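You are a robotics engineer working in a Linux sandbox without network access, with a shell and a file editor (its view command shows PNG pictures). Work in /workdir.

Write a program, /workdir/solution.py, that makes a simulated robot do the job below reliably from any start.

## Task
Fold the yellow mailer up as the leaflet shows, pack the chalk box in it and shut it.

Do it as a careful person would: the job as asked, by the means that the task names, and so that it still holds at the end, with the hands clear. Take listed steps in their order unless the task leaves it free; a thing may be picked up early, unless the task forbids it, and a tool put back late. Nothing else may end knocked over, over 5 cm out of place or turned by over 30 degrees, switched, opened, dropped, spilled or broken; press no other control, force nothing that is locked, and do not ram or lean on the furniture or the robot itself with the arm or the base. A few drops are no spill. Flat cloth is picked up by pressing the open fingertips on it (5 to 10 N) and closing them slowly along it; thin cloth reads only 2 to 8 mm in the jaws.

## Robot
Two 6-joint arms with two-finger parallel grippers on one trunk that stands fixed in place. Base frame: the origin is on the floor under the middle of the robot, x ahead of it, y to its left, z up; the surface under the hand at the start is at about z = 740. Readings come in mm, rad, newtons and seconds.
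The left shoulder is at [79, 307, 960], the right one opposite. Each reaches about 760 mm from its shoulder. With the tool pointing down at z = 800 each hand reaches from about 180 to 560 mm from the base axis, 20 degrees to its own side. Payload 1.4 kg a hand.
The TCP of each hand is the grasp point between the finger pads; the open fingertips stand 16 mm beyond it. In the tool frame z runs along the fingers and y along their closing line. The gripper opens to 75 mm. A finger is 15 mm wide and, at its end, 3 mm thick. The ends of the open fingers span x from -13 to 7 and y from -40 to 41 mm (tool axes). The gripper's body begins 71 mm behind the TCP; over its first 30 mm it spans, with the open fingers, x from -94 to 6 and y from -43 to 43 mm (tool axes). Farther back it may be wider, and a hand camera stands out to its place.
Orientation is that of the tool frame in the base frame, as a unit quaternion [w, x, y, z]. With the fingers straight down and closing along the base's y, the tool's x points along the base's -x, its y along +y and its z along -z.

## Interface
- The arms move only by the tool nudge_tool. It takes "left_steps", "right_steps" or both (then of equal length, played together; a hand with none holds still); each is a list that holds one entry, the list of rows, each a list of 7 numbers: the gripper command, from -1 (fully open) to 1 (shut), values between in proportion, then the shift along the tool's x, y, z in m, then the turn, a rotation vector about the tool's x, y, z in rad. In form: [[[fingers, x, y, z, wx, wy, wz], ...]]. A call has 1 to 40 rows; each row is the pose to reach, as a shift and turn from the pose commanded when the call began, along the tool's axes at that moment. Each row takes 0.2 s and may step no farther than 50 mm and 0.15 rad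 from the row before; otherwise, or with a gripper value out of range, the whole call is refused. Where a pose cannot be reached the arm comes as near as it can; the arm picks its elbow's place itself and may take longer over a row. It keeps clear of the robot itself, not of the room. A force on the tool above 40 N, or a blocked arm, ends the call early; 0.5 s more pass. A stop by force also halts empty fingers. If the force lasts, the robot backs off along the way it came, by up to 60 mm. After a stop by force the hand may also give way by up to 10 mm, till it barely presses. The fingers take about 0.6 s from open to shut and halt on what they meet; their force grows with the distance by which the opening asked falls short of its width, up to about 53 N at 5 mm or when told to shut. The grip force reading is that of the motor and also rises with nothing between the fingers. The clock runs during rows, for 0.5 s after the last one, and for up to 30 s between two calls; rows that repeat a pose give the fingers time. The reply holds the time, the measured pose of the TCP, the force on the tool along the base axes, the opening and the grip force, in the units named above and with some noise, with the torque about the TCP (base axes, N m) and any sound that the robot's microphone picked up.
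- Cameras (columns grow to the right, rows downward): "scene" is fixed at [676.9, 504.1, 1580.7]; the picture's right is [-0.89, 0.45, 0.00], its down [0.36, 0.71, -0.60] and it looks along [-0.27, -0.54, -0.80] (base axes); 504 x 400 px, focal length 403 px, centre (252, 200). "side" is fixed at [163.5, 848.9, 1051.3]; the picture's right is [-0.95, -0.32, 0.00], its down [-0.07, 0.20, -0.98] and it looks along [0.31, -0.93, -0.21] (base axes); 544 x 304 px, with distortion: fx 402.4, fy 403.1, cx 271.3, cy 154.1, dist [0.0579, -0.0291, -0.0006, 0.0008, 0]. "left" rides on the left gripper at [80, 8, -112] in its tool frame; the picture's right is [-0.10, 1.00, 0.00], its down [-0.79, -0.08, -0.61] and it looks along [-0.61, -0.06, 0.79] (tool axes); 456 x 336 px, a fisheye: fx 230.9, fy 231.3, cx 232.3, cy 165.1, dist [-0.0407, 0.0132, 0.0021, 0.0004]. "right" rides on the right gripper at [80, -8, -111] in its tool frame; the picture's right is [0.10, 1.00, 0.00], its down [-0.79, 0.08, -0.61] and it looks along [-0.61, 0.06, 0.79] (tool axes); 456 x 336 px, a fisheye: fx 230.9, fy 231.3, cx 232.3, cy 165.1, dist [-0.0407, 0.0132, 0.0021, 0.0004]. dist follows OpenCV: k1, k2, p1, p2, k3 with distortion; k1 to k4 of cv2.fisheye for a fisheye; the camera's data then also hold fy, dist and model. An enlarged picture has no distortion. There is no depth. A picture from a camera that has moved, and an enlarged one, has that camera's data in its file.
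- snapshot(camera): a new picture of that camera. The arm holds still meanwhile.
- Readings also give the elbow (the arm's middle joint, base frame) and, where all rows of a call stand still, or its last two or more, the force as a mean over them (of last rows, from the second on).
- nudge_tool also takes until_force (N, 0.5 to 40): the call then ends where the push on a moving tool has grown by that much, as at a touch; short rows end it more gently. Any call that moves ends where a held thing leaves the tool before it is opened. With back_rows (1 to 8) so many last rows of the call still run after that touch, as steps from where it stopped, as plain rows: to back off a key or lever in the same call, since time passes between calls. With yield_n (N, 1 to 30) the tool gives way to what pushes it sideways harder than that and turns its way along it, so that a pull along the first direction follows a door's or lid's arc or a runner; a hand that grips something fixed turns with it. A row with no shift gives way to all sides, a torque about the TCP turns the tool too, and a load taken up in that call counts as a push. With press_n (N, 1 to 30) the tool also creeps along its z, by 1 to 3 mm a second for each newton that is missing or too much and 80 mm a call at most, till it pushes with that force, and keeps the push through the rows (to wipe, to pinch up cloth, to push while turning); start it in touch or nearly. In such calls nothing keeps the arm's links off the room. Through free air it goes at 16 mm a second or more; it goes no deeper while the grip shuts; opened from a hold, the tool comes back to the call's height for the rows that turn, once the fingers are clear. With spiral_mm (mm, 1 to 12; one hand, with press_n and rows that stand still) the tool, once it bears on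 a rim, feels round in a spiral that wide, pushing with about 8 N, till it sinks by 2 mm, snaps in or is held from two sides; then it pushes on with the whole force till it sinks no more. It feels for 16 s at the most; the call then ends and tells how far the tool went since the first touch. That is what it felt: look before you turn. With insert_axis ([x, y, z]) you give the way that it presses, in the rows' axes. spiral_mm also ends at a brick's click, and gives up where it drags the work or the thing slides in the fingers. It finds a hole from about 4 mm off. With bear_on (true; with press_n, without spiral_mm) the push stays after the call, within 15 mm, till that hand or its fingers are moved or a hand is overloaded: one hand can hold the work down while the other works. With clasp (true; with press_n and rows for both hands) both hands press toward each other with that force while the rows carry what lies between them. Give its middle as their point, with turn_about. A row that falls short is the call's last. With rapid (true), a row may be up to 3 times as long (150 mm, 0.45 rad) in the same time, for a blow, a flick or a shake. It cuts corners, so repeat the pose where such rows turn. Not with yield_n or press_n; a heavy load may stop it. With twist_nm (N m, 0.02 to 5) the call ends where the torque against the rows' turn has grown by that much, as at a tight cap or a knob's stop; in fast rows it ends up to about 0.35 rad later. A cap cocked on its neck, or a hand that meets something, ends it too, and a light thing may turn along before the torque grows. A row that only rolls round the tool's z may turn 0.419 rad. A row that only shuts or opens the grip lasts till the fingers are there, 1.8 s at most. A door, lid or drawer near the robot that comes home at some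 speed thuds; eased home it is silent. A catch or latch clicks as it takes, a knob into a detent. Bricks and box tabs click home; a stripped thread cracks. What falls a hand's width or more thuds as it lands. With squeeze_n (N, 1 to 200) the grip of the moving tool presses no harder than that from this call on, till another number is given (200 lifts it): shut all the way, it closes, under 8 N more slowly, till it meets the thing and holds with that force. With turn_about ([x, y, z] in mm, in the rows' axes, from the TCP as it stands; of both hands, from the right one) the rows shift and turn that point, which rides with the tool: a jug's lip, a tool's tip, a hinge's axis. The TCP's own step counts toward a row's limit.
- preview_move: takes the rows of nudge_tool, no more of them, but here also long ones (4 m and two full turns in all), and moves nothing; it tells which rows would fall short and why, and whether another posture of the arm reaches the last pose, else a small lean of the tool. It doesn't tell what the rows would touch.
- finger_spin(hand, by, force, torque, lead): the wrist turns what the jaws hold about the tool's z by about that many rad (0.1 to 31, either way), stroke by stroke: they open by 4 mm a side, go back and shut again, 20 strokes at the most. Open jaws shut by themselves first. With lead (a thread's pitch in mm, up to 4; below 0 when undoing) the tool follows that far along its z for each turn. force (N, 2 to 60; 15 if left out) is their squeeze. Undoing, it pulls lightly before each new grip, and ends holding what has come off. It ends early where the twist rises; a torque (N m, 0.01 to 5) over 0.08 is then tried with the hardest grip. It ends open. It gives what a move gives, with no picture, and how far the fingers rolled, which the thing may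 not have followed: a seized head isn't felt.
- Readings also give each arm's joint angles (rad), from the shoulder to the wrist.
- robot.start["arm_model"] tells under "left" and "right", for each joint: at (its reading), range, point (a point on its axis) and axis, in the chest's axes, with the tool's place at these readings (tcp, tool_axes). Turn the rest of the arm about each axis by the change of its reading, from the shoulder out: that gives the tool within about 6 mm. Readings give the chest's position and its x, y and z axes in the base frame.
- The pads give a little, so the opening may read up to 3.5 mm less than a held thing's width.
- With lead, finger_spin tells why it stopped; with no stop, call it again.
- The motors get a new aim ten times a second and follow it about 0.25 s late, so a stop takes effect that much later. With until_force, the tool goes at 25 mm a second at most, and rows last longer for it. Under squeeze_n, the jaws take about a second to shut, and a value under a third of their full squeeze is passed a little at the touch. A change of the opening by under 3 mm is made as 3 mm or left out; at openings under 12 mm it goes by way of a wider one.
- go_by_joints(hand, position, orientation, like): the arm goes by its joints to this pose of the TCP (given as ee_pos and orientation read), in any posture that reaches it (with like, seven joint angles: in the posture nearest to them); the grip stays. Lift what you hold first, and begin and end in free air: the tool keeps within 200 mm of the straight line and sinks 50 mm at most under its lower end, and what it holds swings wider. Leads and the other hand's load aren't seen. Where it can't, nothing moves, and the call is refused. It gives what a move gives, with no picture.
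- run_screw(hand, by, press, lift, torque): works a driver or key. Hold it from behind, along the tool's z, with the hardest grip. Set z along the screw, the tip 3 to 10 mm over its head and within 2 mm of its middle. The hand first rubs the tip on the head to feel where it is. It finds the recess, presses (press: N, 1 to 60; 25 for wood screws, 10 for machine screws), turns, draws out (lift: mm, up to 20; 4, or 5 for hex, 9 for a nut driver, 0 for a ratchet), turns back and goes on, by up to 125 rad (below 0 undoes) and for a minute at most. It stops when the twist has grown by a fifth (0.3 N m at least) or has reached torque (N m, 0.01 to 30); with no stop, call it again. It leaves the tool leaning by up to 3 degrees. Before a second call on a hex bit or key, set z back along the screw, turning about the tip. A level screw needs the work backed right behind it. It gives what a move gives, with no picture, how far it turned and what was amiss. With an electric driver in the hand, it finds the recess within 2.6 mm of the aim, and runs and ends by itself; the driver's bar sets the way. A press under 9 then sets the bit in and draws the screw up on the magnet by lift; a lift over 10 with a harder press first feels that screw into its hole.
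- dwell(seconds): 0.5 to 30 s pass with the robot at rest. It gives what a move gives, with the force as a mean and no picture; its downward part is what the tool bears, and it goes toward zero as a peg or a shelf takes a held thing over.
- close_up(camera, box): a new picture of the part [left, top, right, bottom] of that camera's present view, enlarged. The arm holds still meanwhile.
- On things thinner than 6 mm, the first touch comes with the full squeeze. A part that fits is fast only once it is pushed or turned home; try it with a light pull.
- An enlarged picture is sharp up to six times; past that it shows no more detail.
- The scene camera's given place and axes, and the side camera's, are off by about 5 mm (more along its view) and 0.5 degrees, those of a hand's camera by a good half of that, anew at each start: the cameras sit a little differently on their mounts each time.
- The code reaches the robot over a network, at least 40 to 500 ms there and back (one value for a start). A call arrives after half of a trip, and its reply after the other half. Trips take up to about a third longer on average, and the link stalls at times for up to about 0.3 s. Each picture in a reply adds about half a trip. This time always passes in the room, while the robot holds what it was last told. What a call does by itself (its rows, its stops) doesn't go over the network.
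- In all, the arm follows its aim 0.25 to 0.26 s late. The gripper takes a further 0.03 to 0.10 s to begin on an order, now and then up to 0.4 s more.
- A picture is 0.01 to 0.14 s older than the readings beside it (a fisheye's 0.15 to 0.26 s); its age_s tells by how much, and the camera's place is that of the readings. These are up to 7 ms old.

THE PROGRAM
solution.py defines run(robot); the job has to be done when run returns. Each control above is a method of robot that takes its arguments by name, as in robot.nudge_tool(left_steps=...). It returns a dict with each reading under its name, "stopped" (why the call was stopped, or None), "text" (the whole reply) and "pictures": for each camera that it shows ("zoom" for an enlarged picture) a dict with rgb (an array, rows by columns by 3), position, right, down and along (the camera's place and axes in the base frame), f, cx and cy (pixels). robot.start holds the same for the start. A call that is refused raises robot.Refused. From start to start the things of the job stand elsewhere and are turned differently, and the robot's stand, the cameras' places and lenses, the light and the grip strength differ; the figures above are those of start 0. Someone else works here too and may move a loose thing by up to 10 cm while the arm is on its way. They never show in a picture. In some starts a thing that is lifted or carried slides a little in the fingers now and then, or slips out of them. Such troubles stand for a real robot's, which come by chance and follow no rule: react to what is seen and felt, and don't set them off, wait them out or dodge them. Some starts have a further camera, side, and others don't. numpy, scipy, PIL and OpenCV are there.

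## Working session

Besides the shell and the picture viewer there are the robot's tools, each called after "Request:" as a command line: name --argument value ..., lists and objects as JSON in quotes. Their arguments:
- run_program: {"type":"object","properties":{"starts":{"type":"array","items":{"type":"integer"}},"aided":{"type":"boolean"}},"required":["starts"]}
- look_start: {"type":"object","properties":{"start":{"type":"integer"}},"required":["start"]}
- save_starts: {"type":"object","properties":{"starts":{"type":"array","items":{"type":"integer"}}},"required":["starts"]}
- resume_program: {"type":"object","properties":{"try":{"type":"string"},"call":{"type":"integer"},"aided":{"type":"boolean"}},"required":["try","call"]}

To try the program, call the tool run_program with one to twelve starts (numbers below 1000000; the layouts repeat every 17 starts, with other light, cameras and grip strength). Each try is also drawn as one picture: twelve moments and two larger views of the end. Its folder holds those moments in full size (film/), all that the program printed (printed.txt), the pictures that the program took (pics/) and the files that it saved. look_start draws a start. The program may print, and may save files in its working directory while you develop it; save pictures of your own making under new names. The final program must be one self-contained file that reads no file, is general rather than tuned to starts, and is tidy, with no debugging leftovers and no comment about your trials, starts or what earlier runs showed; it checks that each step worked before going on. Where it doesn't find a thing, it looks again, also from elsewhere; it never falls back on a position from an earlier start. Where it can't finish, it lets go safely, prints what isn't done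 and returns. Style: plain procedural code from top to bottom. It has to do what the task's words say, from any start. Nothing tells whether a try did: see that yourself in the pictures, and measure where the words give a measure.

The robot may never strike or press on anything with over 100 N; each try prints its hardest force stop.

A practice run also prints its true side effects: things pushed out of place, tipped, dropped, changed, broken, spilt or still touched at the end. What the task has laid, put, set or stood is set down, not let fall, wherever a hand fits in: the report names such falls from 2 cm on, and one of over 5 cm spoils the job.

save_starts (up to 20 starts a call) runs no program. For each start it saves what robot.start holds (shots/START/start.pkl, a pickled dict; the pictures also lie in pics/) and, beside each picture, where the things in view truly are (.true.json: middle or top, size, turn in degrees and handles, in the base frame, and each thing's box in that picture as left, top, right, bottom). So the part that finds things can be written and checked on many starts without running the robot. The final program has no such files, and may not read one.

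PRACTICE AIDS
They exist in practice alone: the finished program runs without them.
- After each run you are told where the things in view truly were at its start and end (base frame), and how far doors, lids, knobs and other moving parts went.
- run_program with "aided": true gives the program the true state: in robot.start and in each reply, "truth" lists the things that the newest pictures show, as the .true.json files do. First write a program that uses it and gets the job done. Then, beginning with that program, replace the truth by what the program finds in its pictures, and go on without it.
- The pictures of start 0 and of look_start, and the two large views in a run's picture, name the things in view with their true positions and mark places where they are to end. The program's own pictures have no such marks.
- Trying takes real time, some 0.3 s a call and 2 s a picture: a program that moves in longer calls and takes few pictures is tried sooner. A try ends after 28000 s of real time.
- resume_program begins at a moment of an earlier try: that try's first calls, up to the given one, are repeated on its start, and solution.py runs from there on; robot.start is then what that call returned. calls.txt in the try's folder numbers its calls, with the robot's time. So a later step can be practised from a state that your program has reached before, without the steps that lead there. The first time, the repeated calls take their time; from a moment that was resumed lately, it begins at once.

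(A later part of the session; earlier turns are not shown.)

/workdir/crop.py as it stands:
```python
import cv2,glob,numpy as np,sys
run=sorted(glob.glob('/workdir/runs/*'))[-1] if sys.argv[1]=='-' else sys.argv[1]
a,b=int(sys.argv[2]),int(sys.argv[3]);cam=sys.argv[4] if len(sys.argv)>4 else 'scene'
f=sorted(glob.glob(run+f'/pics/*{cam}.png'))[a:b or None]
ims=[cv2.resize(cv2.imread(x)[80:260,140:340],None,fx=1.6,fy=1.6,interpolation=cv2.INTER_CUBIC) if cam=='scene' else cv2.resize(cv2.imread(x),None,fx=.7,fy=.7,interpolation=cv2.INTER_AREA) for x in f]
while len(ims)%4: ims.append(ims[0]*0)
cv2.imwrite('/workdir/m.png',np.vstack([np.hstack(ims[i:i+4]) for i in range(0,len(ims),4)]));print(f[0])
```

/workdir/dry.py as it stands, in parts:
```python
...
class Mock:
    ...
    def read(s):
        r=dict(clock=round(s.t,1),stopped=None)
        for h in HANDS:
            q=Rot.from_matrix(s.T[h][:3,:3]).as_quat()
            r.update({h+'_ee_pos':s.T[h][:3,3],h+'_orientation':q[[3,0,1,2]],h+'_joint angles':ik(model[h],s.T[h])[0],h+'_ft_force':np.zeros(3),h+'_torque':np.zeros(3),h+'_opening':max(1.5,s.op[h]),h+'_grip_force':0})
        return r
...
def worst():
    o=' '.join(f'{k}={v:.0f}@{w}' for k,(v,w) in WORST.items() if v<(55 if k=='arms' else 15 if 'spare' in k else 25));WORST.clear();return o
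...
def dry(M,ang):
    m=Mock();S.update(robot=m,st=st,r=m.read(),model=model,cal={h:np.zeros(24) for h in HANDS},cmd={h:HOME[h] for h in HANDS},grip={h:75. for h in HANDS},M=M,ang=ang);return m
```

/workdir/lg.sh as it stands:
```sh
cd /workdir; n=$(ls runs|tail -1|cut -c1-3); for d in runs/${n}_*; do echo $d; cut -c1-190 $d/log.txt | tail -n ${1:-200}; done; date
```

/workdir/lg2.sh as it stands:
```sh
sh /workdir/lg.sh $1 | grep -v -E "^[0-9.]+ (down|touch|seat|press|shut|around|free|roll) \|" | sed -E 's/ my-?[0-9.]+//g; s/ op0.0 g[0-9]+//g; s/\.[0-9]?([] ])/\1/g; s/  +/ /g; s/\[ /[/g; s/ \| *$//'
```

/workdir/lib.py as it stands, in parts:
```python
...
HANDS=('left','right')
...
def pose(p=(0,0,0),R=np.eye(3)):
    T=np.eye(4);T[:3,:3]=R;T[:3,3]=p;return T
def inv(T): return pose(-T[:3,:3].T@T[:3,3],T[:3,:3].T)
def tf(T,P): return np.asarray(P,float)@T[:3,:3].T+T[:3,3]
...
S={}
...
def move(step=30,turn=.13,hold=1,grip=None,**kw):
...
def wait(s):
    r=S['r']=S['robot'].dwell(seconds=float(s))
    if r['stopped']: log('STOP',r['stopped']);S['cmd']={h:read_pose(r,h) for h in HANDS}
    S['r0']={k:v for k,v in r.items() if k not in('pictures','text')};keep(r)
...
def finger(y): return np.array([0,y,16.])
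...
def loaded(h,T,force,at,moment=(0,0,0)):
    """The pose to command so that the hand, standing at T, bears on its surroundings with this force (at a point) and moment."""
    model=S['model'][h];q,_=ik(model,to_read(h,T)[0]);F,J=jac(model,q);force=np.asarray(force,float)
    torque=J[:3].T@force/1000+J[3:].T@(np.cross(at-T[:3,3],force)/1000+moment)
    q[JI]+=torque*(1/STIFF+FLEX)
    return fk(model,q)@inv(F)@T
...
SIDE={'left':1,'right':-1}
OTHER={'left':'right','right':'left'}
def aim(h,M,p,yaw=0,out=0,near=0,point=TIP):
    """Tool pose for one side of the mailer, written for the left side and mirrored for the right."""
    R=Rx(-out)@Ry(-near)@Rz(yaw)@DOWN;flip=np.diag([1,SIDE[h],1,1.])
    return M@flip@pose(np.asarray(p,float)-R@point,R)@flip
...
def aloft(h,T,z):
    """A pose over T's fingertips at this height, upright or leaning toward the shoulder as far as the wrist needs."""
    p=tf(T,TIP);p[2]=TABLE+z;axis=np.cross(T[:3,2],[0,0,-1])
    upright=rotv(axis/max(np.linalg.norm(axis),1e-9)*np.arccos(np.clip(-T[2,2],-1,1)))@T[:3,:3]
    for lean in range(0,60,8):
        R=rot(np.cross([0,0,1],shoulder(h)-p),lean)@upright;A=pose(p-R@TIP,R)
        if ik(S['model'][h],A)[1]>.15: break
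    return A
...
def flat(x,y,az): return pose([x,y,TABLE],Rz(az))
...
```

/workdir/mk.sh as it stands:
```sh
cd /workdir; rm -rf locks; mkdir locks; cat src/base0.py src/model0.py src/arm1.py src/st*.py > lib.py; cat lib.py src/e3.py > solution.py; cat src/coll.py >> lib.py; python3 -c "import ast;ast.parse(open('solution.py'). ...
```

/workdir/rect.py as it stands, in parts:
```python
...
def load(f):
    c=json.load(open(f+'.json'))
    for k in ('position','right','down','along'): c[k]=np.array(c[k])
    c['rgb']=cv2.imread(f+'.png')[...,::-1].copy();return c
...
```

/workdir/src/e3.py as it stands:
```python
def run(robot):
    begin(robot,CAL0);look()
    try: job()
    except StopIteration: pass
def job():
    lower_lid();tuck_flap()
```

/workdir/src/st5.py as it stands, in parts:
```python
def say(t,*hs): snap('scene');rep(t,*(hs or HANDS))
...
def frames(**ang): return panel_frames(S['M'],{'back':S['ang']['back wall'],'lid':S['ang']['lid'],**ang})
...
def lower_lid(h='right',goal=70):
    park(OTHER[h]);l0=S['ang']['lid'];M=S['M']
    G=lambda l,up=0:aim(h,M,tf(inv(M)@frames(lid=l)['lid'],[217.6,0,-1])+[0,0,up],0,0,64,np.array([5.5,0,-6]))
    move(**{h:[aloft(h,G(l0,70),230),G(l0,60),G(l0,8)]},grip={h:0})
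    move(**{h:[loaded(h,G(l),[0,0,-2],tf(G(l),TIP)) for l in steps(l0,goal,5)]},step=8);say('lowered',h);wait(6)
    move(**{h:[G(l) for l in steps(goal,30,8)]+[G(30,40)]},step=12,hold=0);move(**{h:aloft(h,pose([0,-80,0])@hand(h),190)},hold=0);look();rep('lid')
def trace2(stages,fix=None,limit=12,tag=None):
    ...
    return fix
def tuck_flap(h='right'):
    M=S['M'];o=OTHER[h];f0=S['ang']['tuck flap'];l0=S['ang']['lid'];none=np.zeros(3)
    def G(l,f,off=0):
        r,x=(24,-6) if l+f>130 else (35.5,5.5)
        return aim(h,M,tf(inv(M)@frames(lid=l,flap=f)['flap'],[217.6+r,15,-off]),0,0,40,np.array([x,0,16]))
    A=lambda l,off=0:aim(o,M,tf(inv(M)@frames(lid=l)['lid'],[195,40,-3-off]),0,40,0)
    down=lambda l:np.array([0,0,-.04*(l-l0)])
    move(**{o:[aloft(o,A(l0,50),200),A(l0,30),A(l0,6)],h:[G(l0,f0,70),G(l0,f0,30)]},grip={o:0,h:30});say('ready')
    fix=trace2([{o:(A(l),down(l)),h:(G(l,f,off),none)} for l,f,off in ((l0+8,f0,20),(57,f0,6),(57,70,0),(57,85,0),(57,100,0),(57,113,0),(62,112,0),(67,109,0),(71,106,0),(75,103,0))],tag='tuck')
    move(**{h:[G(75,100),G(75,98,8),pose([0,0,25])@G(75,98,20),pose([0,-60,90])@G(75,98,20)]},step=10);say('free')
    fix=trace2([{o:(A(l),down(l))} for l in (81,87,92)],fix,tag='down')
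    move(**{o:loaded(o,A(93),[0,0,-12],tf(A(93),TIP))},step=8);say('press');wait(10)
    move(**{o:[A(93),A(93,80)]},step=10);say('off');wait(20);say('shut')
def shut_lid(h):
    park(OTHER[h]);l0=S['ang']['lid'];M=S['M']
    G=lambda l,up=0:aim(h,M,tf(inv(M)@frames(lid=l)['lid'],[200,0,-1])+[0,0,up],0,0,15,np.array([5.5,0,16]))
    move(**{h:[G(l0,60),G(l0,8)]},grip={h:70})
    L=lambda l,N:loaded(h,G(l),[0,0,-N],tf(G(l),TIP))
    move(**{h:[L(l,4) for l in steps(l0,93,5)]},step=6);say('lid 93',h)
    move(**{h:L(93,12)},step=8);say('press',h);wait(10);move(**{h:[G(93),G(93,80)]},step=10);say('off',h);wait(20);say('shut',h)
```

```bash
cd /workdir
python3 - <<'E'
s=open('src/st5.py').read()
a=s.index('def tuck_flap');b=s.index('def shut_lid')
new='''def tuck_flap(h='right'):
    M=S['M'];o=OTHER[h];f0=S['ang']['tuck flap'];l0=S['ang']['lid'];back=M[:3,0]
    G=lambda l,f,off=0:aim(h,M,tf(inv(M)@frames(lid=l,flap=f)['flap'],[243.6,8*SIDE[h],-off]),-90,10,max(-3,l-61),finger(-26))
    side=pose(M[:3,:3]@[0,130*SIDE[o],0]);fence=lambda u,z=44:aim(o,M,[u,0,z],0,65,-4,np.array([5.5,0,16]))
    def both(l,f):
        F=frames(lid=l,flap=f)['flap'][:3,2]*.04*(f-f0)
        return {h:(G(l,f),F+[0,0,-1]),o:(fence(57),-back*(F@back))}
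    move(**{o:[aloft(o,side@fence(60,60),130),side@fence(70,50),fence(70),fence(60)],h:[G(l0,f0,60),G(l0,f0,8)]},grip={o:0,h:52});say('ready')
    fix=trace2([both(*x) for x in ((l0+5,f0+1),(55,f0+7),(58,75),(58,88),(58,100),(58,110),(60,112),(66,110),(70,107),(75,103))],tag='tuck')
    A=lambda l,off=0,s=160:aim(h,M,tf(inv(M)@frames(lid=l)['lid'],[s,8*SIDE[h],-off]),-90,10,14,finger(36))
    move(**{h:loaded(h,A(77),[0,0,-3],tf(A(77),finger(36*SIDE[h]))),o:fence(58)},grip={h:72},step=6);say('free')
    for l,N in ((84,4),(92,6),(93,12)): move(**{h:loaded(h,A(l),[0,0,-N],tf(A(l),finger(36*SIDE[h])))},step=6);say(f'down {l}')
    wait(10)
    move(**{h:[A(93),A(93,90)],o:[fence(70),side@fence(70,50)]},step=10);say('off');wait(20);say('shut')
'''
s=s[:a]+new+s[b:]
open('src/st5.py','w').write(s)
s=open('src/e3.py').read().replace("lower_lid();","")
open('src/e3.py','w').write(s)
E
sh mk.sh
```

```text
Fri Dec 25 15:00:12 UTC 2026
```

Request:
resume_program --try "runs/056_start0" --call 423 --aided true

```text
start 0: the program ran to its end; ended at 727 s after 1 calls; force stops 0; side effects: none; picture: runs/057_start0/film.png
truly, at the start (base frame, mm): yellow mailer middle [360.0, -37.0, 741.0], turned -73.0 degrees; chalk box middle [449.0, -312.0, 752.0], turned -96.0 degrees; yellow mailer inside top [363.0, -36.0, 742.0], turned -73.0 degrees; yellow mailer right front ear middle [318.0, -173.0, 741.0], turned to -0.0 degrees (shut 90.0, open 0.0); bed knob middle [284.0, 565.0, 753.0], turned 90.0 degrees; yellow mailer right inner wall middle [413.0, -207.0, 741.0], turned to 0.0 degrees (shut 90.0, open 0.0); yellow mailer right wall top middle [404.0, -180.0, 741.0], turned to 0.0 degrees (shut 90.0, open 0.0); yellow mailer right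 outer wall middle [396.0, -153.0, 741.0], turned to 0.0 degrees (shut 90.0, open 0.0); bed knob middle [324.0, 615.0, 753.0], turned 90.0 degrees; yellow mailer front wall middle [282.0, -61.0, 741.0], turned to 0.0 degrees (shut 90.0, open 0.0); tennis ball middle [537.0, 387.0, 773.0], turned 82.0 degrees; yellow mailer right back ear middle [471.0, -125.0, 741.0], turned to 0.0 degrees (shut 90.0, open 0.0); crown board middle [474.0, 575.0, 744.0], turned -89.0 degrees; shelf divider middle [314.0, 690.0, 767.0], turned -85.0 degrees; yellow mailer back wall middle [438.0, -12.0, 741.0], turned to -0.0 degrees (shut 90.0, open 0.0); yellow mailer left inner wall middle [307.0, 133.0, 741.0], turned to 0.0 degrees (shut 90.0, open 0.0)
truly, at the end (base frame, mm): yellow mailer middle [441.0, 12.0, 741.0], turned -89.0 degrees; chalk box middle [451.0, 19.0, 754.0], turned -90.0 degrees; yellow mailer right lid wing middle [445.0, -73.0, 823.0], turned to 96.3 degrees (shut 90.0, open 0.0); yellow mailer tuck flap middle [400.0, 11.0, 872.0], turned to 54.0 degrees (shut 90.0, open 0.0); yellow mailer lid middle [459.0, 12.0, 834.0], turned to 40.3 degrees (shut 90.0, open 0.0); yellow mailer right wall top middle [442.0, -82.0, 793.0], turned to 83.0 degrees (shut 90.0, open 0.0); yellow mailer right inner wall middle [442.0, -79.0, 768.0], turned to 96.1 degrees (shut 90.0, open 0.0); yellow mailer right outer wall middle [442.0, -84.0, 767.0], turned to 89.5 degrees (shut 90.0, open 0.0); yellow mailer back wall middle [496.0, 13.0, 767.0], turned to 91.5 degrees (shut 90.0, open 0.0); yellow mailer left lid wing middle [442.0, 97.0, 823.0], turned to 95.9 degrees (shut 90.0, open 0.0); yellow mailer front wall middle [384.0, 11.0, 767.0], turned to 87.2 degrees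 (shut 90.0, open 0.0); yellow mailer left wall top middle [440.0, 106.0, 793.0], turned to 88.4 degrees (shut 90.0, open 0.0); yellow mailer left outer wall middle [440.0, 108.0, 767.0], turned to 89.5 degrees (shut 90.0, open 0.0); tennis ball middle [537.0, 387.0, 773.0], turned 82.0 degrees; mailer leaflet middle [771.0, 110.0, 873.0], turned -92.0 degrees; crown board middle [474.0, 575.0, 744.0], turned -89.0 degrees
truly, parts that move: yellow mailer right front ear turns from 90 (shut) to 0 (open) degrees: -0 at the start, -0 to -0 on the way, -0 at the end; yellow mailer right inner wall turns from 90 (shut) to 0 (open) degrees: 0 at the start, 0 to 96.1 on the way, 96.1 at the end; yellow mailer right wall top turns from 90 (shut) to 0 (open) degrees: 0 at the start, 0 to 83.1 on the way, 83 at the end; yellow mailer right outer wall turns from 90 (shut) to 0 (open) degrees: 0 at the start, 0 to 89.5 on the way, 89.5 at the end; yellow mailer front wall turns from 90 (shut) to 0 (open) degrees: 0 at the start, 0 to 87.2 on the way, 87.2 at the end; yellow mailer right back ear turns from 90 (shut) to 0 (open) degrees: 0 at the start, 0 to 0 on the way, 0 at the end; yellow mailer back wall turns from 90 (shut) to 0 (open) degrees: -0 at the start, -0 to 91.5 on the way, 91.5 at the end; yellow mailer left inner wall turns from 90 (shut) to 0 (open) degrees: 0 at the start, 0 to 91.3 on the way, 91.2 at the end
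```

```bash
cd /workdir; sh lg2.sh 70; python3 crop.py - -16 0
```

```text
runs/057_start0
resumed /workdir/runs/056_start0/hist.pkl
UNREACH right -2.01
FAILED reach
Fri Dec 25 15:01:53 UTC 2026
/workdir/runs/057_start0/pics/484_scene.png
```

```bash
cd /workdir; sed -i 's/h:\[G(l0,f0,60),G(l0,f0,8)\]},grip={o:0,h:52}/h:[aloft(h,G(l0,f0,8),190),G(l0,f0,8)]},grip={o:0,h:52}/; s/-90,10,max(-3,l-61),finger(-26)/-90,16,max(0,l-59),finger(-26)/; s/-90,10,14,finger(36)/-90,16,14,finger(36)/' src/st5.py; sh mk.sh; cat dry.py; cat > d2.py <<'E'
exec(open('dry.py').read());exec(open('src/e3.py').read())
for x in (400,441):
    ang={'front wall':86.5,'back wall':86.5,'lid':40,'tuck flap':54,'left lid wing':95,'right lid wing':95,**{f'{h} {e}':90 for h in HANDS for e in('front ear','back ear','outer wall','wall top','inner wall')}}
    M=flat(x,0,0);m=dry(M,ang);m.quiet=True;m.cards=False
    try: tuck_flap()
    except StopIteration: pass
    print(worst())
E
python3 d2.py | tail
```

```text
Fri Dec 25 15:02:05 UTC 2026
exec(open('lib.py').read())
import sys
st=pickle.load(open('shots/0/start.pkl','rb'));model=st['arm_model']
GP={}
def cloud(h,T,op):
    k=(h,int(op/8))
    if k not in GP: P=gripper_pts(h,op,5);GP[k]=P[::3]
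    q,sp=ik(model[h],T);_,ax,pt=fk(model[h],q,True);W=tf(T,[-44,0,-166.4]);o=unit(pt[4]-W)
    return np.vstack([tf(T,GP[k]),_cyl(W+o*20,W+o*80,31,14),_cyl(pt[3]-ax[3]*35,pt[3]+ax[3]*35,32,14),_cyl(pt[3],W+o*50,25,14)]),sp
def body(A):
    a=A[np.abs(A[:,1])<250];return np.hypot(np.maximum(a[:,0]-140,0),np.maximum(np.maximum(820-a[:,2],a[:,2]-860),0)).min()-15 if len(a) else 99
WORST={}
class Mock:
    def __init__(s): s.T={h:HOME[h].copy() for h in HANDS};s.op={h:75. for h in HANDS};s.t=0;s.n=0;s.cards=False;s.skip=();s.A={};s.quiet=False
    def read(s):
        r=dict(clock=round(s.t,1),stopped=None)
        for h in HANDS:
            q=Rot.from_matrix(s.T[h][:3,:3]).as_quat()
            r.update({h+'_ee_pos':s.T[h][:3,3],h+'_orientation':q[[3,0,1,2]],h+'_joint angles':ik(model[h],s.T[h])[0],h+'_ft_force':np.zeros(3),h+'_torque':np.zeros(3),h+'_opening':max(1.5,s.op[h]),h+'_grip_force':0})
        return r
    def nudge_tool(s,**kw):
        T0={h:s.T[h].copy() for h in HANDS};R={h:kw[h+'_steps'][0] for h in HANDS if h+'_steps' in kw};n=len(list(R.values())[0]);w={}
        def low(k,v): w[k]=min(w.get(k,1e9),v)
        for i in range(n):
            for h in R: x=R[h][i];s.T[h]=T0[h]@pose(np.array(x[1:4])*1000,rotv(x[4:]));s.op[h]=(1-x[0])*37.5
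            if i%2 and i<n-1: continue
            for h in R:
                if s.cards: sp,d=room(model,h,s.T[h],s.op[h],S['M'],{SHORT(k):v for k,v in S['ang'].items()},s.skip,4)
                else: s.A[h],sp=cloud(h,s.T[h],s.op[h]);d=dict(body=body(s.A[h]),far=(600-s.A[h][:,0]+(s.A[h][:,2]-TABLE)*.3).min())
                low(h[0]+'spare',sp*100)
                for k,v in d.items(): low(h[0]+':'+k,v)
            if not s.cards and len(s.A)==2: low('arms',cKDTree(s.A['left']).query(s.A['right'],distance_upper_bound=80)[0].min())
        s.t+=n*.2+.7;s.n+=1
        bad={k:round(v) for k,v in w.items() if v<(50 if k=='arms' else 8 if 'spare' in k else -99 if 'table' in k else 10 if 'body' in k else 3)}
        f=sys._getframe(2)
        while f.f_code.co_name in('trace','bear','settle','move','play'): f=f.f_back
        for k,v in w.items(): WORST[k]=min(WORST.get(k,(1e9,'')),(v,f'{f.f_code.co_name}:{f.f_lineno}'))
        if bad and not s.quiet: print(f'{f.f_code.co_name}:{f.f_lineno}',bad)
        return s.read()
    def dwell(s,seconds): s.t+=seconds;return s.read()
def SHORT(k): return 'flap' if k=='tuck flap' else k.replace('lid wing','wing').replace('wall top','top').replace(' wall','')
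def keep(r): pass
def trace(h,path,forces=None,grips=None,fix=None,**k):
    for k,T in enumerate(path): move(**{h:T if forces is None else loaded(h,T,forces[k],tf(T,TIP))},grip=None if grips is None else {h:[grips[k]]},step=40,hold=0)
    S['robot'].T[h]=T;S['cmd'][h]=T;S['r']=S['robot'].read();return np.zeros(6)
def bear(h,T,force,at=None,off=None,_b=bear):
    _b(h,T,force,at);S['true_'+h]=T
def hand(h,_h=hand):
    T=_h(h);return S.pop('true_'+h) if tf(T,TIP)[2]<TABLE-10 and 'true_'+h in S else T
def rep(*a,**k): pass
def look(): return S['M']
def snap(c): pass
def log(*a): pass
def worst():
    o=' '.join(f'{k}={v:.0f}@{w}' for k,(v,w) in WORST.items() if v<(55 if k=='arms' else 15 if 'spare' in k else 25));WORST.clear();return o
def need(ok,what):
    pass
def dry(M,ang):
    m=Mock();S.update(robot=m,st=st,r=m.read(),model=model,cal={h:np.zeros(24) for h in HANDS},cmd={h:HOME[h] for h in HANDS},grip={h:75. for h in HANDS},M=M,ang=ang);return m
l:far=16@tuck_flap:553 arms=28@tuck_flap:547
l:far=-25@tuck_flap:553 arms=43@trace2:533
```

Request:
resume_program --try "runs/056_start0" --call 423 --aided true

```text
start 0: the program ran to its end; ended at 792 s after 36 calls; force stops 0; side effects: none; picture: runs/058_start0/film.png
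truly, at the start (base frame, mm): yellow mailer middle [360.0, -37.0, 741.0], turned -73.0 degrees; chalk box middle [449.0, -312.0, 752.0], turned -96.0 degrees; yellow mailer inside top [363.0, -36.0, 742.0], turned -73.0 degrees; yellow mailer right front ear middle [318.0, -173.0, 741.0], turned to -0.0 degrees (shut 90.0, open 0.0); bed knob middle [284.0, 565.0, 753.0], turned 90.0 degrees; yellow mailer right inner wall middle [413.0, -207.0, 741.0], turned to 0.0 degrees (shut 90.0, open 0.0); yellow mailer right wall top middle [404.0, -180.0, 741.0], turned to 0.0 degrees (shut 90.0, open 0.0); yellow mailer right outer wall middle [396.0, -153.0, 741.0], turned to 0.0 degrees (shut 90.0, open 0.0); bed knob middle [324.0, 615.0, 753.0], turned 90.0 degrees; yellow mailer front wall middle [282.0, -61.0, 741.0], turned to 0.0 degrees (shut 90.0, open 0.0); tennis ball middle [537.0, 387.0, 773.0], turned 82.0 degrees; yellow mailer right back ear middle [471.0, -125.0, 741.0], turned to 0.0 degrees (shut 90.0, open 0.0); crown board middle [474.0, 575.0, 744.0], turned -89.0 degrees; shelf divider middle [314.0, 690.0, 767.0], turned -85.0 degrees; yellow mailer back wall middle [438.0, -12.0, 741.0], turned to -0.0 degrees (shut 90.0, open 0.0); yellow mailer left inner wall middle [307.0, 133.0, 741.0], turned to 0.0 degrees (shut 90.0, open 0.0)
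truly, at the end (base frame, mm): yellow mailer middle [437.0, 14.0, 741.0], turned -90.0 degrees; chalk box middle [447.0, 21.0, 754.0], turned -91.0 degrees; yellow mailer inside top [441.0, 14.0, 742.0], turned -90.0 degrees; yellow mailer left wall top middle [437.0, 108.0, 793.0], turned to 88.2 degrees (shut 90.0, open 0.0); yellow mailer left outer wall middle [437.0, 110.0, 767.0], turned to 89.5 degrees (shut 90.0, open 0.0); yellow mailer left inner wall middle [437.0, 105.0, 768.0], turned to 91.0 degrees (shut 90.0, open 0.0); yellow mailer lid middle [437.0, 14.0, 791.0], turned to 90.7 degrees (shut 90.0, open 0.0); yellow mailer left lid wing middle [436.0, 100.0, 772.0], turned to 95.9 degrees (shut 90.0, open 0.0); yellow mailer front wall middle [380.0, 14.0, 767.0], turned to 87.7 degrees (shut 90.0, open 0.0); yellow mailer tuck flap middle [383.0, 14.0, 766.0], turned to 88.8 degrees (shut 90.0, open 0.0); yellow mailer right wall top middle [437.0, -80.0, 793.0], turned to 83.0 degrees (shut 90.0, open 0.0); yellow mailer right lid wing middle [435.0, -71.0, 772.0], turned to 96.2 degrees (shut 90.0, open 0.0); yellow mailer back wall middle [492.0, 14.0, 767.0], turned to 91.4 degrees (shut 90.0, open 0.0); yellow mailer right front ear middle [404.0, -79.0, 766.0], turned to 89.5 degrees (shut 90.0, open 0.0); yellow mailer right inner wall middle [437.0, -77.0, 768.0], turned to 96.2 degrees (shut 90.0, open 0.0); yellow mailer right outer wall middle [437.0, -82.0, 767.0], turned to 89.5 degrees (shut 90.0, open 0.0)
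truly, parts that move: yellow mailer right front ear turns from 90 (shut) to 0 (open) degrees: -0 at the start, -0 to 89.5 on the way, 89.5 at the end; yellow mailer right inner wall turns from 90 (shut) to 0 (open) degrees: 0 at the start, 0 to 96.2 on the way, 96.2 at the end; yellow mailer right wall top turns from 90 (shut) to 0 (open) degrees: 0 at the start, 0 to 83 on the way, 83 at the end; yellow mailer right outer wall turns from 90 (shut) to 0 (open) degrees: 0 at the start, 0 to 89.5 on the way, 89.5 at the end; yellow mailer front wall turns from 90 (shut) to 0 (open) degrees: 0 at the start, 0 to 87.7 on the way, 87.7 at the end; yellow mailer right back ear turns from 90 (shut) to 0 (open) degrees: 0 at the start, 0 to 0 on the way, 0 at the end; yellow mailer back wall turns from 90 (shut) to 0 (open) degrees: -0 at the start, -0 to 91.5 on the way, 91.4 at the end; yellow mailer left inner wall turns from 90 (shut) to 0 (open) degrees: 0 at the start, 0 to 91 on the way, 91 at the end
```

```bash
cd /workdir; sh lg2.sh 70; python3 crop.py - -16 0
```

```text
runs/058_start0
resumed /workdir/runs/056_start0/hist.pkl
733 ready | L[65 -0 38] p8 F[9 1 -5] | R[-21 6 142] p-0 F[-4 -3 -1] op51 g0
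 right e [3 2 4] fix [2 1 3]
 left e [-1 -0 2] fix [-0 -0 2 ]
734 tuck | L[63 0 41 ] p9 F[3 0 -1] | R[-28 5 118] p1 F[1 1 0] op51 g0 | l=46 flap=58
 right e [1 0 1] fix [3 2 4]
 left e [-0 0 -1] fix [-1 -0 0]
736 tuck | L[63 -0 45] p9 F[5 0 -2] | R[-35 7 100] p0 F[4 3 1] op51 g0 | l=55 flap=62
 right e [1 3 -1] fix [4 4 3]
 left e [-0 0 -0] fix [-2 -0 0]
737 tuck | L[63 -0 44] p9 F[5 -1 -2] | R[-34 4 92] p0 F[-1 -1 1] op51 g0 | l=58 flap=69
 right e [4 2 0] fix [7 6 3]
 left e [-2 -0 0] fix [-3 -0 0]
738 tuck | L[64 -0 43] p8 F[10 -2 -4] | R[-32 5 86] p1 F[-4 -3 1] op51 g0 | l=60 flap=78
 right e [-0 -1 -1] fix [7 5 2]
 left e [-1 -0 0] fix [-4 -0 0]
740 tuck | L[63 -0 43] p8 F[8 -1 -2] | R[-23 9 85] p-0 F[3 3 1] op51 g2 | flap=93
 right e [2 2 -0] fix [9 7 2]
 left e [1 -0 -2] fix [-3 -0 -1]
741 tuck | L[61 0 46] p11 F[-1 0 1] | R[-22 5 83] p1 F[-7 -4 1] op51 g2 | flap=106
 right e [-3 -1 1] fix [6 6 3]
 left e [0 0 -1] fix [-3 -0 -2 ]
742 tuck | L[61 -0 45 ] p10 F[-4 0 2] | R[-16 9 78] p-1 F[1 1 1] op51 g2 | l=62 flap=114 | M[0 2] -1 t0
 right e [-4 -3 0] fix [3 4 3]
 left e [-0 0 -0 ] fix [-3 -0 -2 ]
743 tuck | L[62 -0 43] p9 F[4 -1 -1] | R[-18 10 71] p-8 F[2 4 1] op51 g1 | l=68 | M[0 2] -1 t0
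 right e [-1 -1 -0 ] fix [2 3 3]
 left e [2 0 -1] fix [-1 -0 -3]
745 tuck | L[60 -0 45] p11 F[-8 0 4] | R[-23 8 66] p-12 F[0 2 0] op51 g1 | l=71 flap=108 | M[0 2] -1 t0
 right e [-1 -1 -1] fix [1 1 2]
 left e [-0 -0 0] fix [-2 -0 -2]
746 tuck | L[63 -0 43] p9 F[5 0 1] | R[-26 7 60] p-17 F[1 2 1] op51 g1 | l=76 flap=105 | M[0 2] -1 t0
750 down 84 | L[65 -0 45] p9 F[0 0 1] | R[-35 6 43] p-14 F[0 0 3] op71 g0 | l=91 flap=89 | M[-4 2] -1 t0
752 down 92 | L[65 -0 45] p9 F[1 0 0] | R[-34 6 42] p-14 F[-1 -2 7] op71 g1 | | M[-4 2] -1 t0
755 down 93 | L[65 -0 45] p9 F[0 0 -1] | R[-34 7 43 ] p-14 F[-1 0 13] op71 g2 | | M[-4 2] -1 t0
771 off | L[75 129 52] p10 F[-1 -1 0] | R[-38 8 127] p-14 F[-1 0 -2] op71 g0 | | M[-4 2] -1 t0
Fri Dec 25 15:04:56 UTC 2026
/workdir/runs/058_start0/pics/490_scene.png
```

```bash
cd /workdir; grep -n KEY runs/058_start0/log.txt | head
cp -r src src_ctx7_backup
```

```text
(no output)
```

View /workdir/runs/058_start0/film.png

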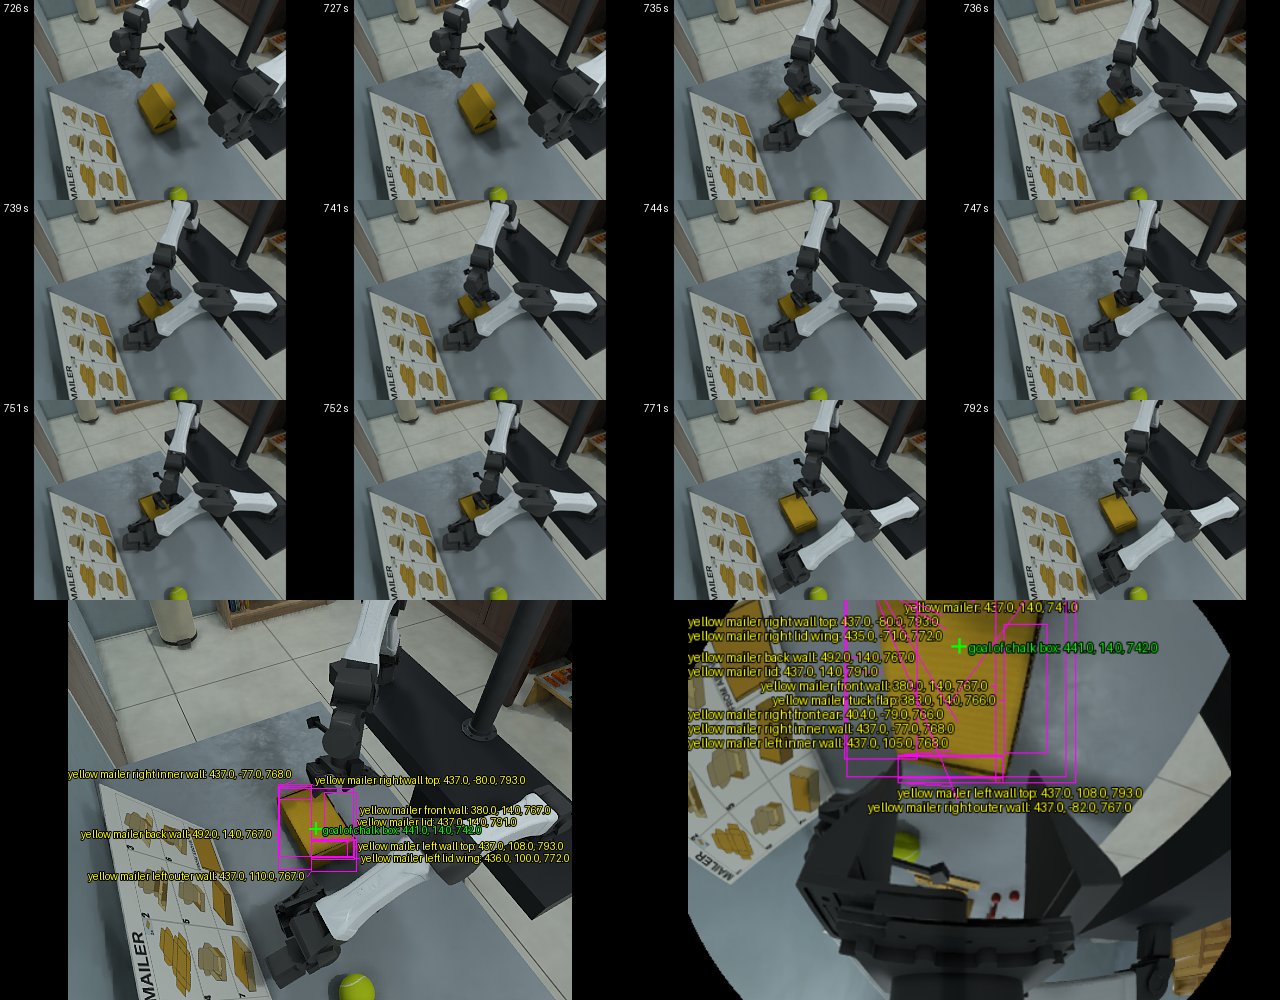

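```bash
cd /workdir; cat cal1.py cal2.py src/e1.py; cat mont.py; cat src/coll.py; ls shots/0 shots/0/pics
```

```text
exec(open('src/base0.py').read());exec(open('src/model0.py').read())
import sys
def flat_outline():
    pts=[];out=[]
    polys=[p['outline'].astype('f4') for p in PANELS.values()]
    for p in PANELS.values():
        for a,o in zip(p['pts'],p['out']):
            if all(cv2.pointPolygonTest(Q,tuple(map(float,a+o*d)),False)<0 for Q in polys for d in (1,3.5,6)): pts.append(a);out.append(o)
    for su in (1,-1):
        for sv in (1,-1):
            a,t=outline_samples(np.array(mirror([(17.6,88.4),(41,88.4),(41,92),(17.6,92)],su,sv)))
    return np.array(pts),np.array(out)
OP,ON=flat_outline()
def fit_cam(c,M,C0):
    Y=cv2.GaussianBlur(yellowness(c['rgb']),(0,0),.8);g=cv2.GaussianBlur(c['rgb'].astype('f4').mean(2),(0,0),.8)
    P=tf(M,lift(OP,CARD));Pn=tf(M,lift(OP+ON,CARD));C=C0.copy();x=np.zeros(6)
    def Cx(x): return C0@pose(x[:3],rotv(x[3:]/200))
    for rng in (30,20,12,8,5,3,3):
        uv,ok=project(c,tf(inv(C),P));un,_=project(c,tf(inv(C),Pn));n=un-uv;n/=np.linalg.norm(n,axis=1)[:,None]
        ut,_=project(c,tf(inv(C),tf(M,lift(OP+np.c_[-ON[:,1],ON[:,0]],CARD))));t=ut-uv;t/=np.linalg.norm(t,axis=1)[:,None]
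        n2=np.c_[t[:,1],-t[:,0]];n=n2*np.sign((n2*n).sum(1))[:,None]
        s=np.arange(-rng-3,rng+3.01,.5);L=uv[:,None]+s[None,:,None]*n[:,None]
        prof=sample(Y,L);gp=sample(g,L);d=prof[:,:-2]-prof[:,2:];d[:,:5]=0;d[:,-5:]=0
        k=d.argmax(1);i=np.arange(len(k));kk=np.clip(k,1,d.shape[1]-2)
        a,b,e=d[i,kk-1],d[i,kk],d[i,kk+1];off=s[kk+1]+.5*np.clip(.5*(a-e)/(a-2*b+e-1e-6),-1,1)
        yi=prof[i,np.clip(kk-5,0,None)];yo=prof[i,np.clip(kk+7,0,len(s)-1)];go=gp[i,np.clip(kk+7,0,len(s)-1)];gi=gp[i,np.clip(kk-5,0,None)]
        good=ok&(yi>.3*gi)&(yo<.25*go)&(go>.6*gi)
        tgt=uv+off[:,None]*n
        def res(x):
            u,_=project(c,tf(inv(Cx(x)),P[good]));return np.r_[((u-tgt[good])*n[good]).sum(1),x*(.15 if rng>10 else .02)]
        r=least_squares(res,x,loss='cauchy',f_scale=max(.5,rng/6));x=r.x;C=Cx(x)
    rr=r.fun[:-6];cov=np.linalg.inv(r.jac.T@r.jac)*.3**2
    return C,good.sum(),np.median(np.abs(rr)),np.median(rr),cov
if __name__=='__main__':
  for f in sys.argv[1:]:
    D=pickle.load(open(f,'rb'));M=D['M'];ims=[]
    for d in D['data']:
        h=d['h'];c=d['s']['pictures'][h];C0=cam_pose(c);C,n,e,b,cov=fit_cam(c,M,C0)
        Tr=read_pose(d['r'],h);X=inv(Tr)@C0;Tt=C@inv(X);d['true']=Tt;d['X']=X;d['cov']=cov;d['C']=C
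        print(h[0],n,'%.2f %.2f'%(e,b),'dp',Tt[:3,3]-Tr[:3,3],'dw',np.degrees(logR(Tt[:3,:3]@Tr[:3,:3].T)),'sd',np.sqrt(np.diag(cov))[:3],'| cmd err',Tr[:3,3]-d['cmd'][:3,3],np.degrees(logR(Tr[:3,:3]@d['cmd'][:3,:3].T)))
        ims.append(draw_model(c,C,M,{},1))
    pickle.dump(D,open(f.replace('.pkl','_fit.pkl'),'wb'))
    cv2.imwrite('pics/m1.png',np.vstack([np.hstack(ims[i:i+3]) for i in (0,3,14)])[...,::-1])
exec(open('src/base0.py').read())
def grav(model,q):
    T,ax,pt=fk(model,q,True)
    coms=[(pt[1]+pt[2])/2,(pt[2]+pt[3])/2,(pt[3]+pt[4])/2,(pt[4]+pt[5])/2,tf(T,[-40,0,-85])];m=[1.47,.98,.47,.4,.65]
    tau=np.zeros(6)
    for k,(c,mm) in enumerate(zip(coms,m)):
        for j in range(k+2): tau[j]+=ax[j]@np.cross(c-pt[j],[0,0,-9.81*mm])/1000
    return tau
for f in ('runs/005_start0/cal_fit.pkl','runs/005_start9/cal_fit.pkl'):
  D=pickle.load(open(f,'rb'))
  for h in HANDS:
    model=D['st']['arm_model'][h];dd=[d for d in D['data'] if d['h']==h]
    Q=np.array([d['r'][h+'_joint angles'] for d in dd]);G=np.array([grav(model,q) for q in Q])
    S=np.sign(np.diff(np.vstack([D['st'][h+'_joint angles'],Q]),axis=0))[:,JI]
    print(f[5:15],h,'fk err',np.round(np.abs([fk(model,q)[:3,3]-d['r'][h+'_ee_pos'] for q,d in zip(Q,dd)]).max(),2),'G range',G.min(0),G.max(0))
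    for mode in ('off','off+g','off+g+sgn','off+g+back','off+g+base'):
        def pred(x,i):
            q=Q[i];dq=x[:6]+('g' in mode.split('+'))*x[12:18]*G[i]+('back' in mode)*x[18:24]*S[i]+('sgn' in mode)*x[18:24]*np.tanh(G[i]/.05)
            q2=q.copy();q2[JI]+=np.radians(dq)
            B=about([60,300 if h=='left' else -300,920],rotv(np.radians(x[21:24])))@pose(x[18:21]) if 'base' in mode else np.eye(4)
            return B@fk(model,q2)@inv(fk(model,q))@read_pose(dd[i]['r'],h)@dd[i]['X']@pose(x[6:9],rotv(np.radians(x[9:12])))
        def errs(x):
            o=[]
            for i,d in enumerate(dd):
                E=inv(d['C'])@pred(x,i);o.append(np.r_[E[:3,3],logR(E[:3,:3])*200])
            return np.array(o)
        Ls=[np.linalg.inv(np.linalg.cholesky(d['cov']+np.eye(6)*.2**2)) for d in dd]
        def res(x):
            return np.r_[np.concatenate([L@e for L,e in zip(Ls,errs(x))]),x[:6]/3,x[6:9]/3,x[9:12]/.4,x[12:18]/.5,x[18:]/(.5 if 'base' not in mode else np.array([3,3,3,.5,.5,.5]))]
        r=least_squares(res,np.zeros(24));x=r.x
        tipe=[tf(pred(x,i)@inv(d['X']),[0,0,16])-tf(d['true'],[0,0,16]) for i,d in enumerate(dd)]
        print('  ',mode,'cost %.0f'%r.cost,'tip rms',np.sqrt(np.mean(np.square(tipe),0)),'off',x[:6],'cam',x[6:12],'g',np.round(x[12:18],2).tolist(),'b',np.round(x[18:],2).tolist())
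def run(robot):
    st=robot.start;M=truth_mailer(st['truth']);data=[]
    cmd={h:read_pose(st,h) for h in HANDS};q={h:st[h+'_joint angles'] for h in HANDS}
    def go(h,T,g):
        D=inv(cmd[h])@T;d=D[:3,3];w=logR(D[:3,:3])
        n=int(max(np.linalg.norm(d)/30,np.linalg.norm(w)/0.12,1))+1
        rows=[[g,*(d*k/n/1000),*(w*k/n)] for k in list(range(1,n+1))+[n]*2]
        r=robot.nudge_tool(**{h+'_steps':[[list(map(float,x)) for x in rows]]})
        cmd[h]=T;q[h]=r[h+'_joint angles']
        if any('reach' in k for k in r): print('short',h);cmd[h]=read_pose(r,h)
        return r
    rng=np.random.default_rng(1)
    home={h:pose([300,330*s,980],DOWN) for h,s in (('left',1),('right',-1))}
    for h in HANDS: go(h,home[h],1)
    for h,s in (('left',1),('right',-1)):
        k=0
        while k<14:
            p=tf(M,[rng.uniform(-40,160),rng.uniform(-60,140)*s,rng.uniform(60,220)])
            R=Rz(rng.uniform(-100,30)*s)@Rx(rng.uniform(-30,30))@Ry(rng.uniform(-35,15))@DOWN
            T=pose(p,R);qq,e=ik(st['arm_model'][h],T,q[h])
            if e>1 or abs(qq[6])>1.9 or abs(qq[4])>1.45 or tf(T,[90,0,-120])[0]<200: continue
            k+=1;r=go(h,T,1 if k%2 else -1);s2=robot.snapshot(camera=h)
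            data.append(dict(h=h,cmd=T,r=r,s=s2))
        go(h,home[h],1)
    pickle.dump(dict(M=M,st=st,data=data),open('cal.pkl','wb'))
import sys
from PIL import Image, ImageDraw
def mont(files,out,cols=3,scale=1.0,label=True):
    ims=[Image.open(f).convert('RGB') for f in files]
    if scale!=1: ims=[i.resize((int(i.width*scale),int(i.height*scale)),Image.LANCZOS) for i in ims]
    w=max(i.width for i in ims);h=max(i.height for i in ims)
    rows=(len(ims)+cols-1)//cols
    W=Image.new('RGB',(w*min(cols,len(ims)),h*rows))
    for k,i in enumerate(ims):
        if label: ImageDraw.Draw(i).text((3,3),files[k].split('/')[-1],fill=(255,0,255))
        W.paste(i,((k%cols)*w,(k//cols)*h))
    W.save(out)
if __name__=='__main__':
    mont(sys.argv[4:],sys.argv[1],int(sys.argv[2]),float(sys.argv[3]))
from scipy.spatial import cKDTree
def _box(x,y,z,s=5.):
    g=[np.linspace(a,b,max(2,int((b-a)/s)+1)) for a,b in (x,y,z)];P=np.stack(np.meshgrid(*g),-1).reshape(-1,3)
    return P[np.any([np.isclose(P[:,i],v) for i,r in enumerate((x,y,z)) for v in r],0)]
def _cyl(a,b,r,s=6.):
    a=np.array(a,float);b=np.array(b,float);d=unit(b-a);e=unit(np.cross(d,[.3,.5,.8]));f=np.cross(d,e);t=np.linspace(0,6.28,int(6.28*r/s)+2)
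    ring=np.outer(np.cos(t),e)+np.outer(np.sin(t),f)
    return np.vstack([p+r*ring for p in np.linspace(a,b,int(np.linalg.norm(b-a)/s)+2)]+[p+k*r*ring for p in (a,b) for k in (.3,.65)])
def finger_pts(op,s=2.):
    out=[]
    for z in np.arange(16,-59,-s):
        x0=np.interp(-z,[-16,0,20,33,42,50],[-6,-20,-38,-55,-72,-97]);th=np.interp(-z,[-16,0,12,20,40,50],[2.5,4.5,6.5,10,18,22])
        for x in np.linspace(x0,5.5,int((5.5-x0)/(s*1.5))+2):
            for sg in (1,-1): out+=[(x,sg*op/2,z),(x,sg*(op/2+th),z)]
    return np.array(out)
def gripper_pts(h,op,s=2.):
    y=8 if h=='left' else -8;w=max(43,op/2+24)
    return np.vstack([finger_pts(op,s),_box((-100,6),(-w,w),(-72,-58)),_box((-92,-2),(-42,42),(-84,-72)),_cyl((-44,0,-84),(-44,0,-195),29),_box((-95,-72),(-15,15),(-108,-84)),_box((-16,75),(y-6,y+6),(-127,-118)),_cyl((87,y-13,-120),(87,y+13,-120),15)])
def arm_pts(model,h,T,op,s=2.):
    q,sp=ik(model,T);_,ax,pt=fk(model,q,True);W=tf(T,[-44,0,-166.4]);o=unit(pt[4]-W)
    return np.vstack([tf(T,gripper_pts(h,op,s)),_cyl(W+o*20,W+o*80,31),_cyl(pt[3]-ax[3]*35,pt[3]+ax[3]*35,32),_cyl(pt[3],W+o*50,25),_cyl(pt[2],pt[3],34,9)]),q,sp
def clearance(model,TL,opL,TR,opR):
    A,ql,sl=arm_pts(model['left'],'left',TL,opL,4);B,qr,sr=arm_pts(model['right'],'right',TR,opR,4)
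    d,i=cKDTree(A).query(B);k=d.argmin()
    return d[k],tf(inv(TL),A[i[k]]),tf(inv(TR),B[k]),sl,sr,min(A[:,2].min(),B[:,2].min())-TABLE
def panel_cloud(n,s=2.):
    p=PANELS[n]
    if 'cloud' not in p:
        o=p['outline'];g=np.stack(np.meshgrid(np.arange(o[:,0].min(),o[:,0].max()+.1,s),np.arange(o[:,1].min(),o[:,1].max()+.1,s)),-1).reshape(-1,2)
        g=g[[cv2.pointPolygonTest(o.astype('f4'),(float(a),float(b)),False)>=0 for a,b in g]];p['cloud']=cKDTree(lift(np.vstack([g,outline_samples(o,2)[0]]),.8))
    return p['cloud']
def room(model,h,T,op,M,ang,skip=(),s=2.5):
    A,q,sp=arm_pts(model[h],h,T,op,s);F=panel_frames(M,ang);near=np.vstack([A[:1],A[np.linalg.norm(A-M[:3,3],axis=1)<300]])
    d={n:panel_cloud(n).query(tf(inv(F[n]),near),distance_upper_bound=25)[0].min()-.8 for n in PANELS if n not in skip}
    a=A[np.abs(A[:,1])<250];d['body']=np.hypot(np.maximum(a[:,0]-140,0),np.maximum(np.maximum(820-a[:,2],a[:,2]-860),0)).min()-15 if len(a) else 99
    d['table']=A[:,2].min()-TABLE
    return sp,d
def show(model,h,T,op,M,ang,skip=(),lim=12,other=None):
    sp,d=room(model,h,T,op,M,ang,skip);o=f"sp{sp:.2f} "+' '.join(f"{n.replace(' ','_')}:{v:.0f}" for n,v in d.items() if v<lim)
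    if other is not None: o+=' arms:%.0f'%(clearance(model,T,op,other,0) if h=='left' else clearance(model,other,0,T,op))[0]
    return o
shots/0:
pics
start.pkl

shots/0/pics:
000_left.json
000_left.png
000_left.true.json
000_right.json
000_right.png
000_right.true.json
000_scene.json
000_scene.png
000_scene.true.json
000_side.json
000_side.png
000_side.true.json
```

```bash
cd /workdir; python3 - <<'E'
import cv2,numpy as np,pickle
ims=[]
for s in range(17):
    st=pickle.load(open(f'shots/{s}/start.pkl','rb'));im=cv2.resize(st['pictures']['scene']['rgb'][...,::-1],(300,230),interpolation=cv2.INTER_AREA);cv2.putText(im,str(s),(5,20),0,.7,(0,0,255),2);ims.append(im)
while len(ims)%5: ims.append(ims[0]*0)
cv2.imwrite('m.png',np.vstack([np.hstack(ims[i:i+5]) for i in range(0,len(ims),5)]))
E
```

```text
(no output)
```

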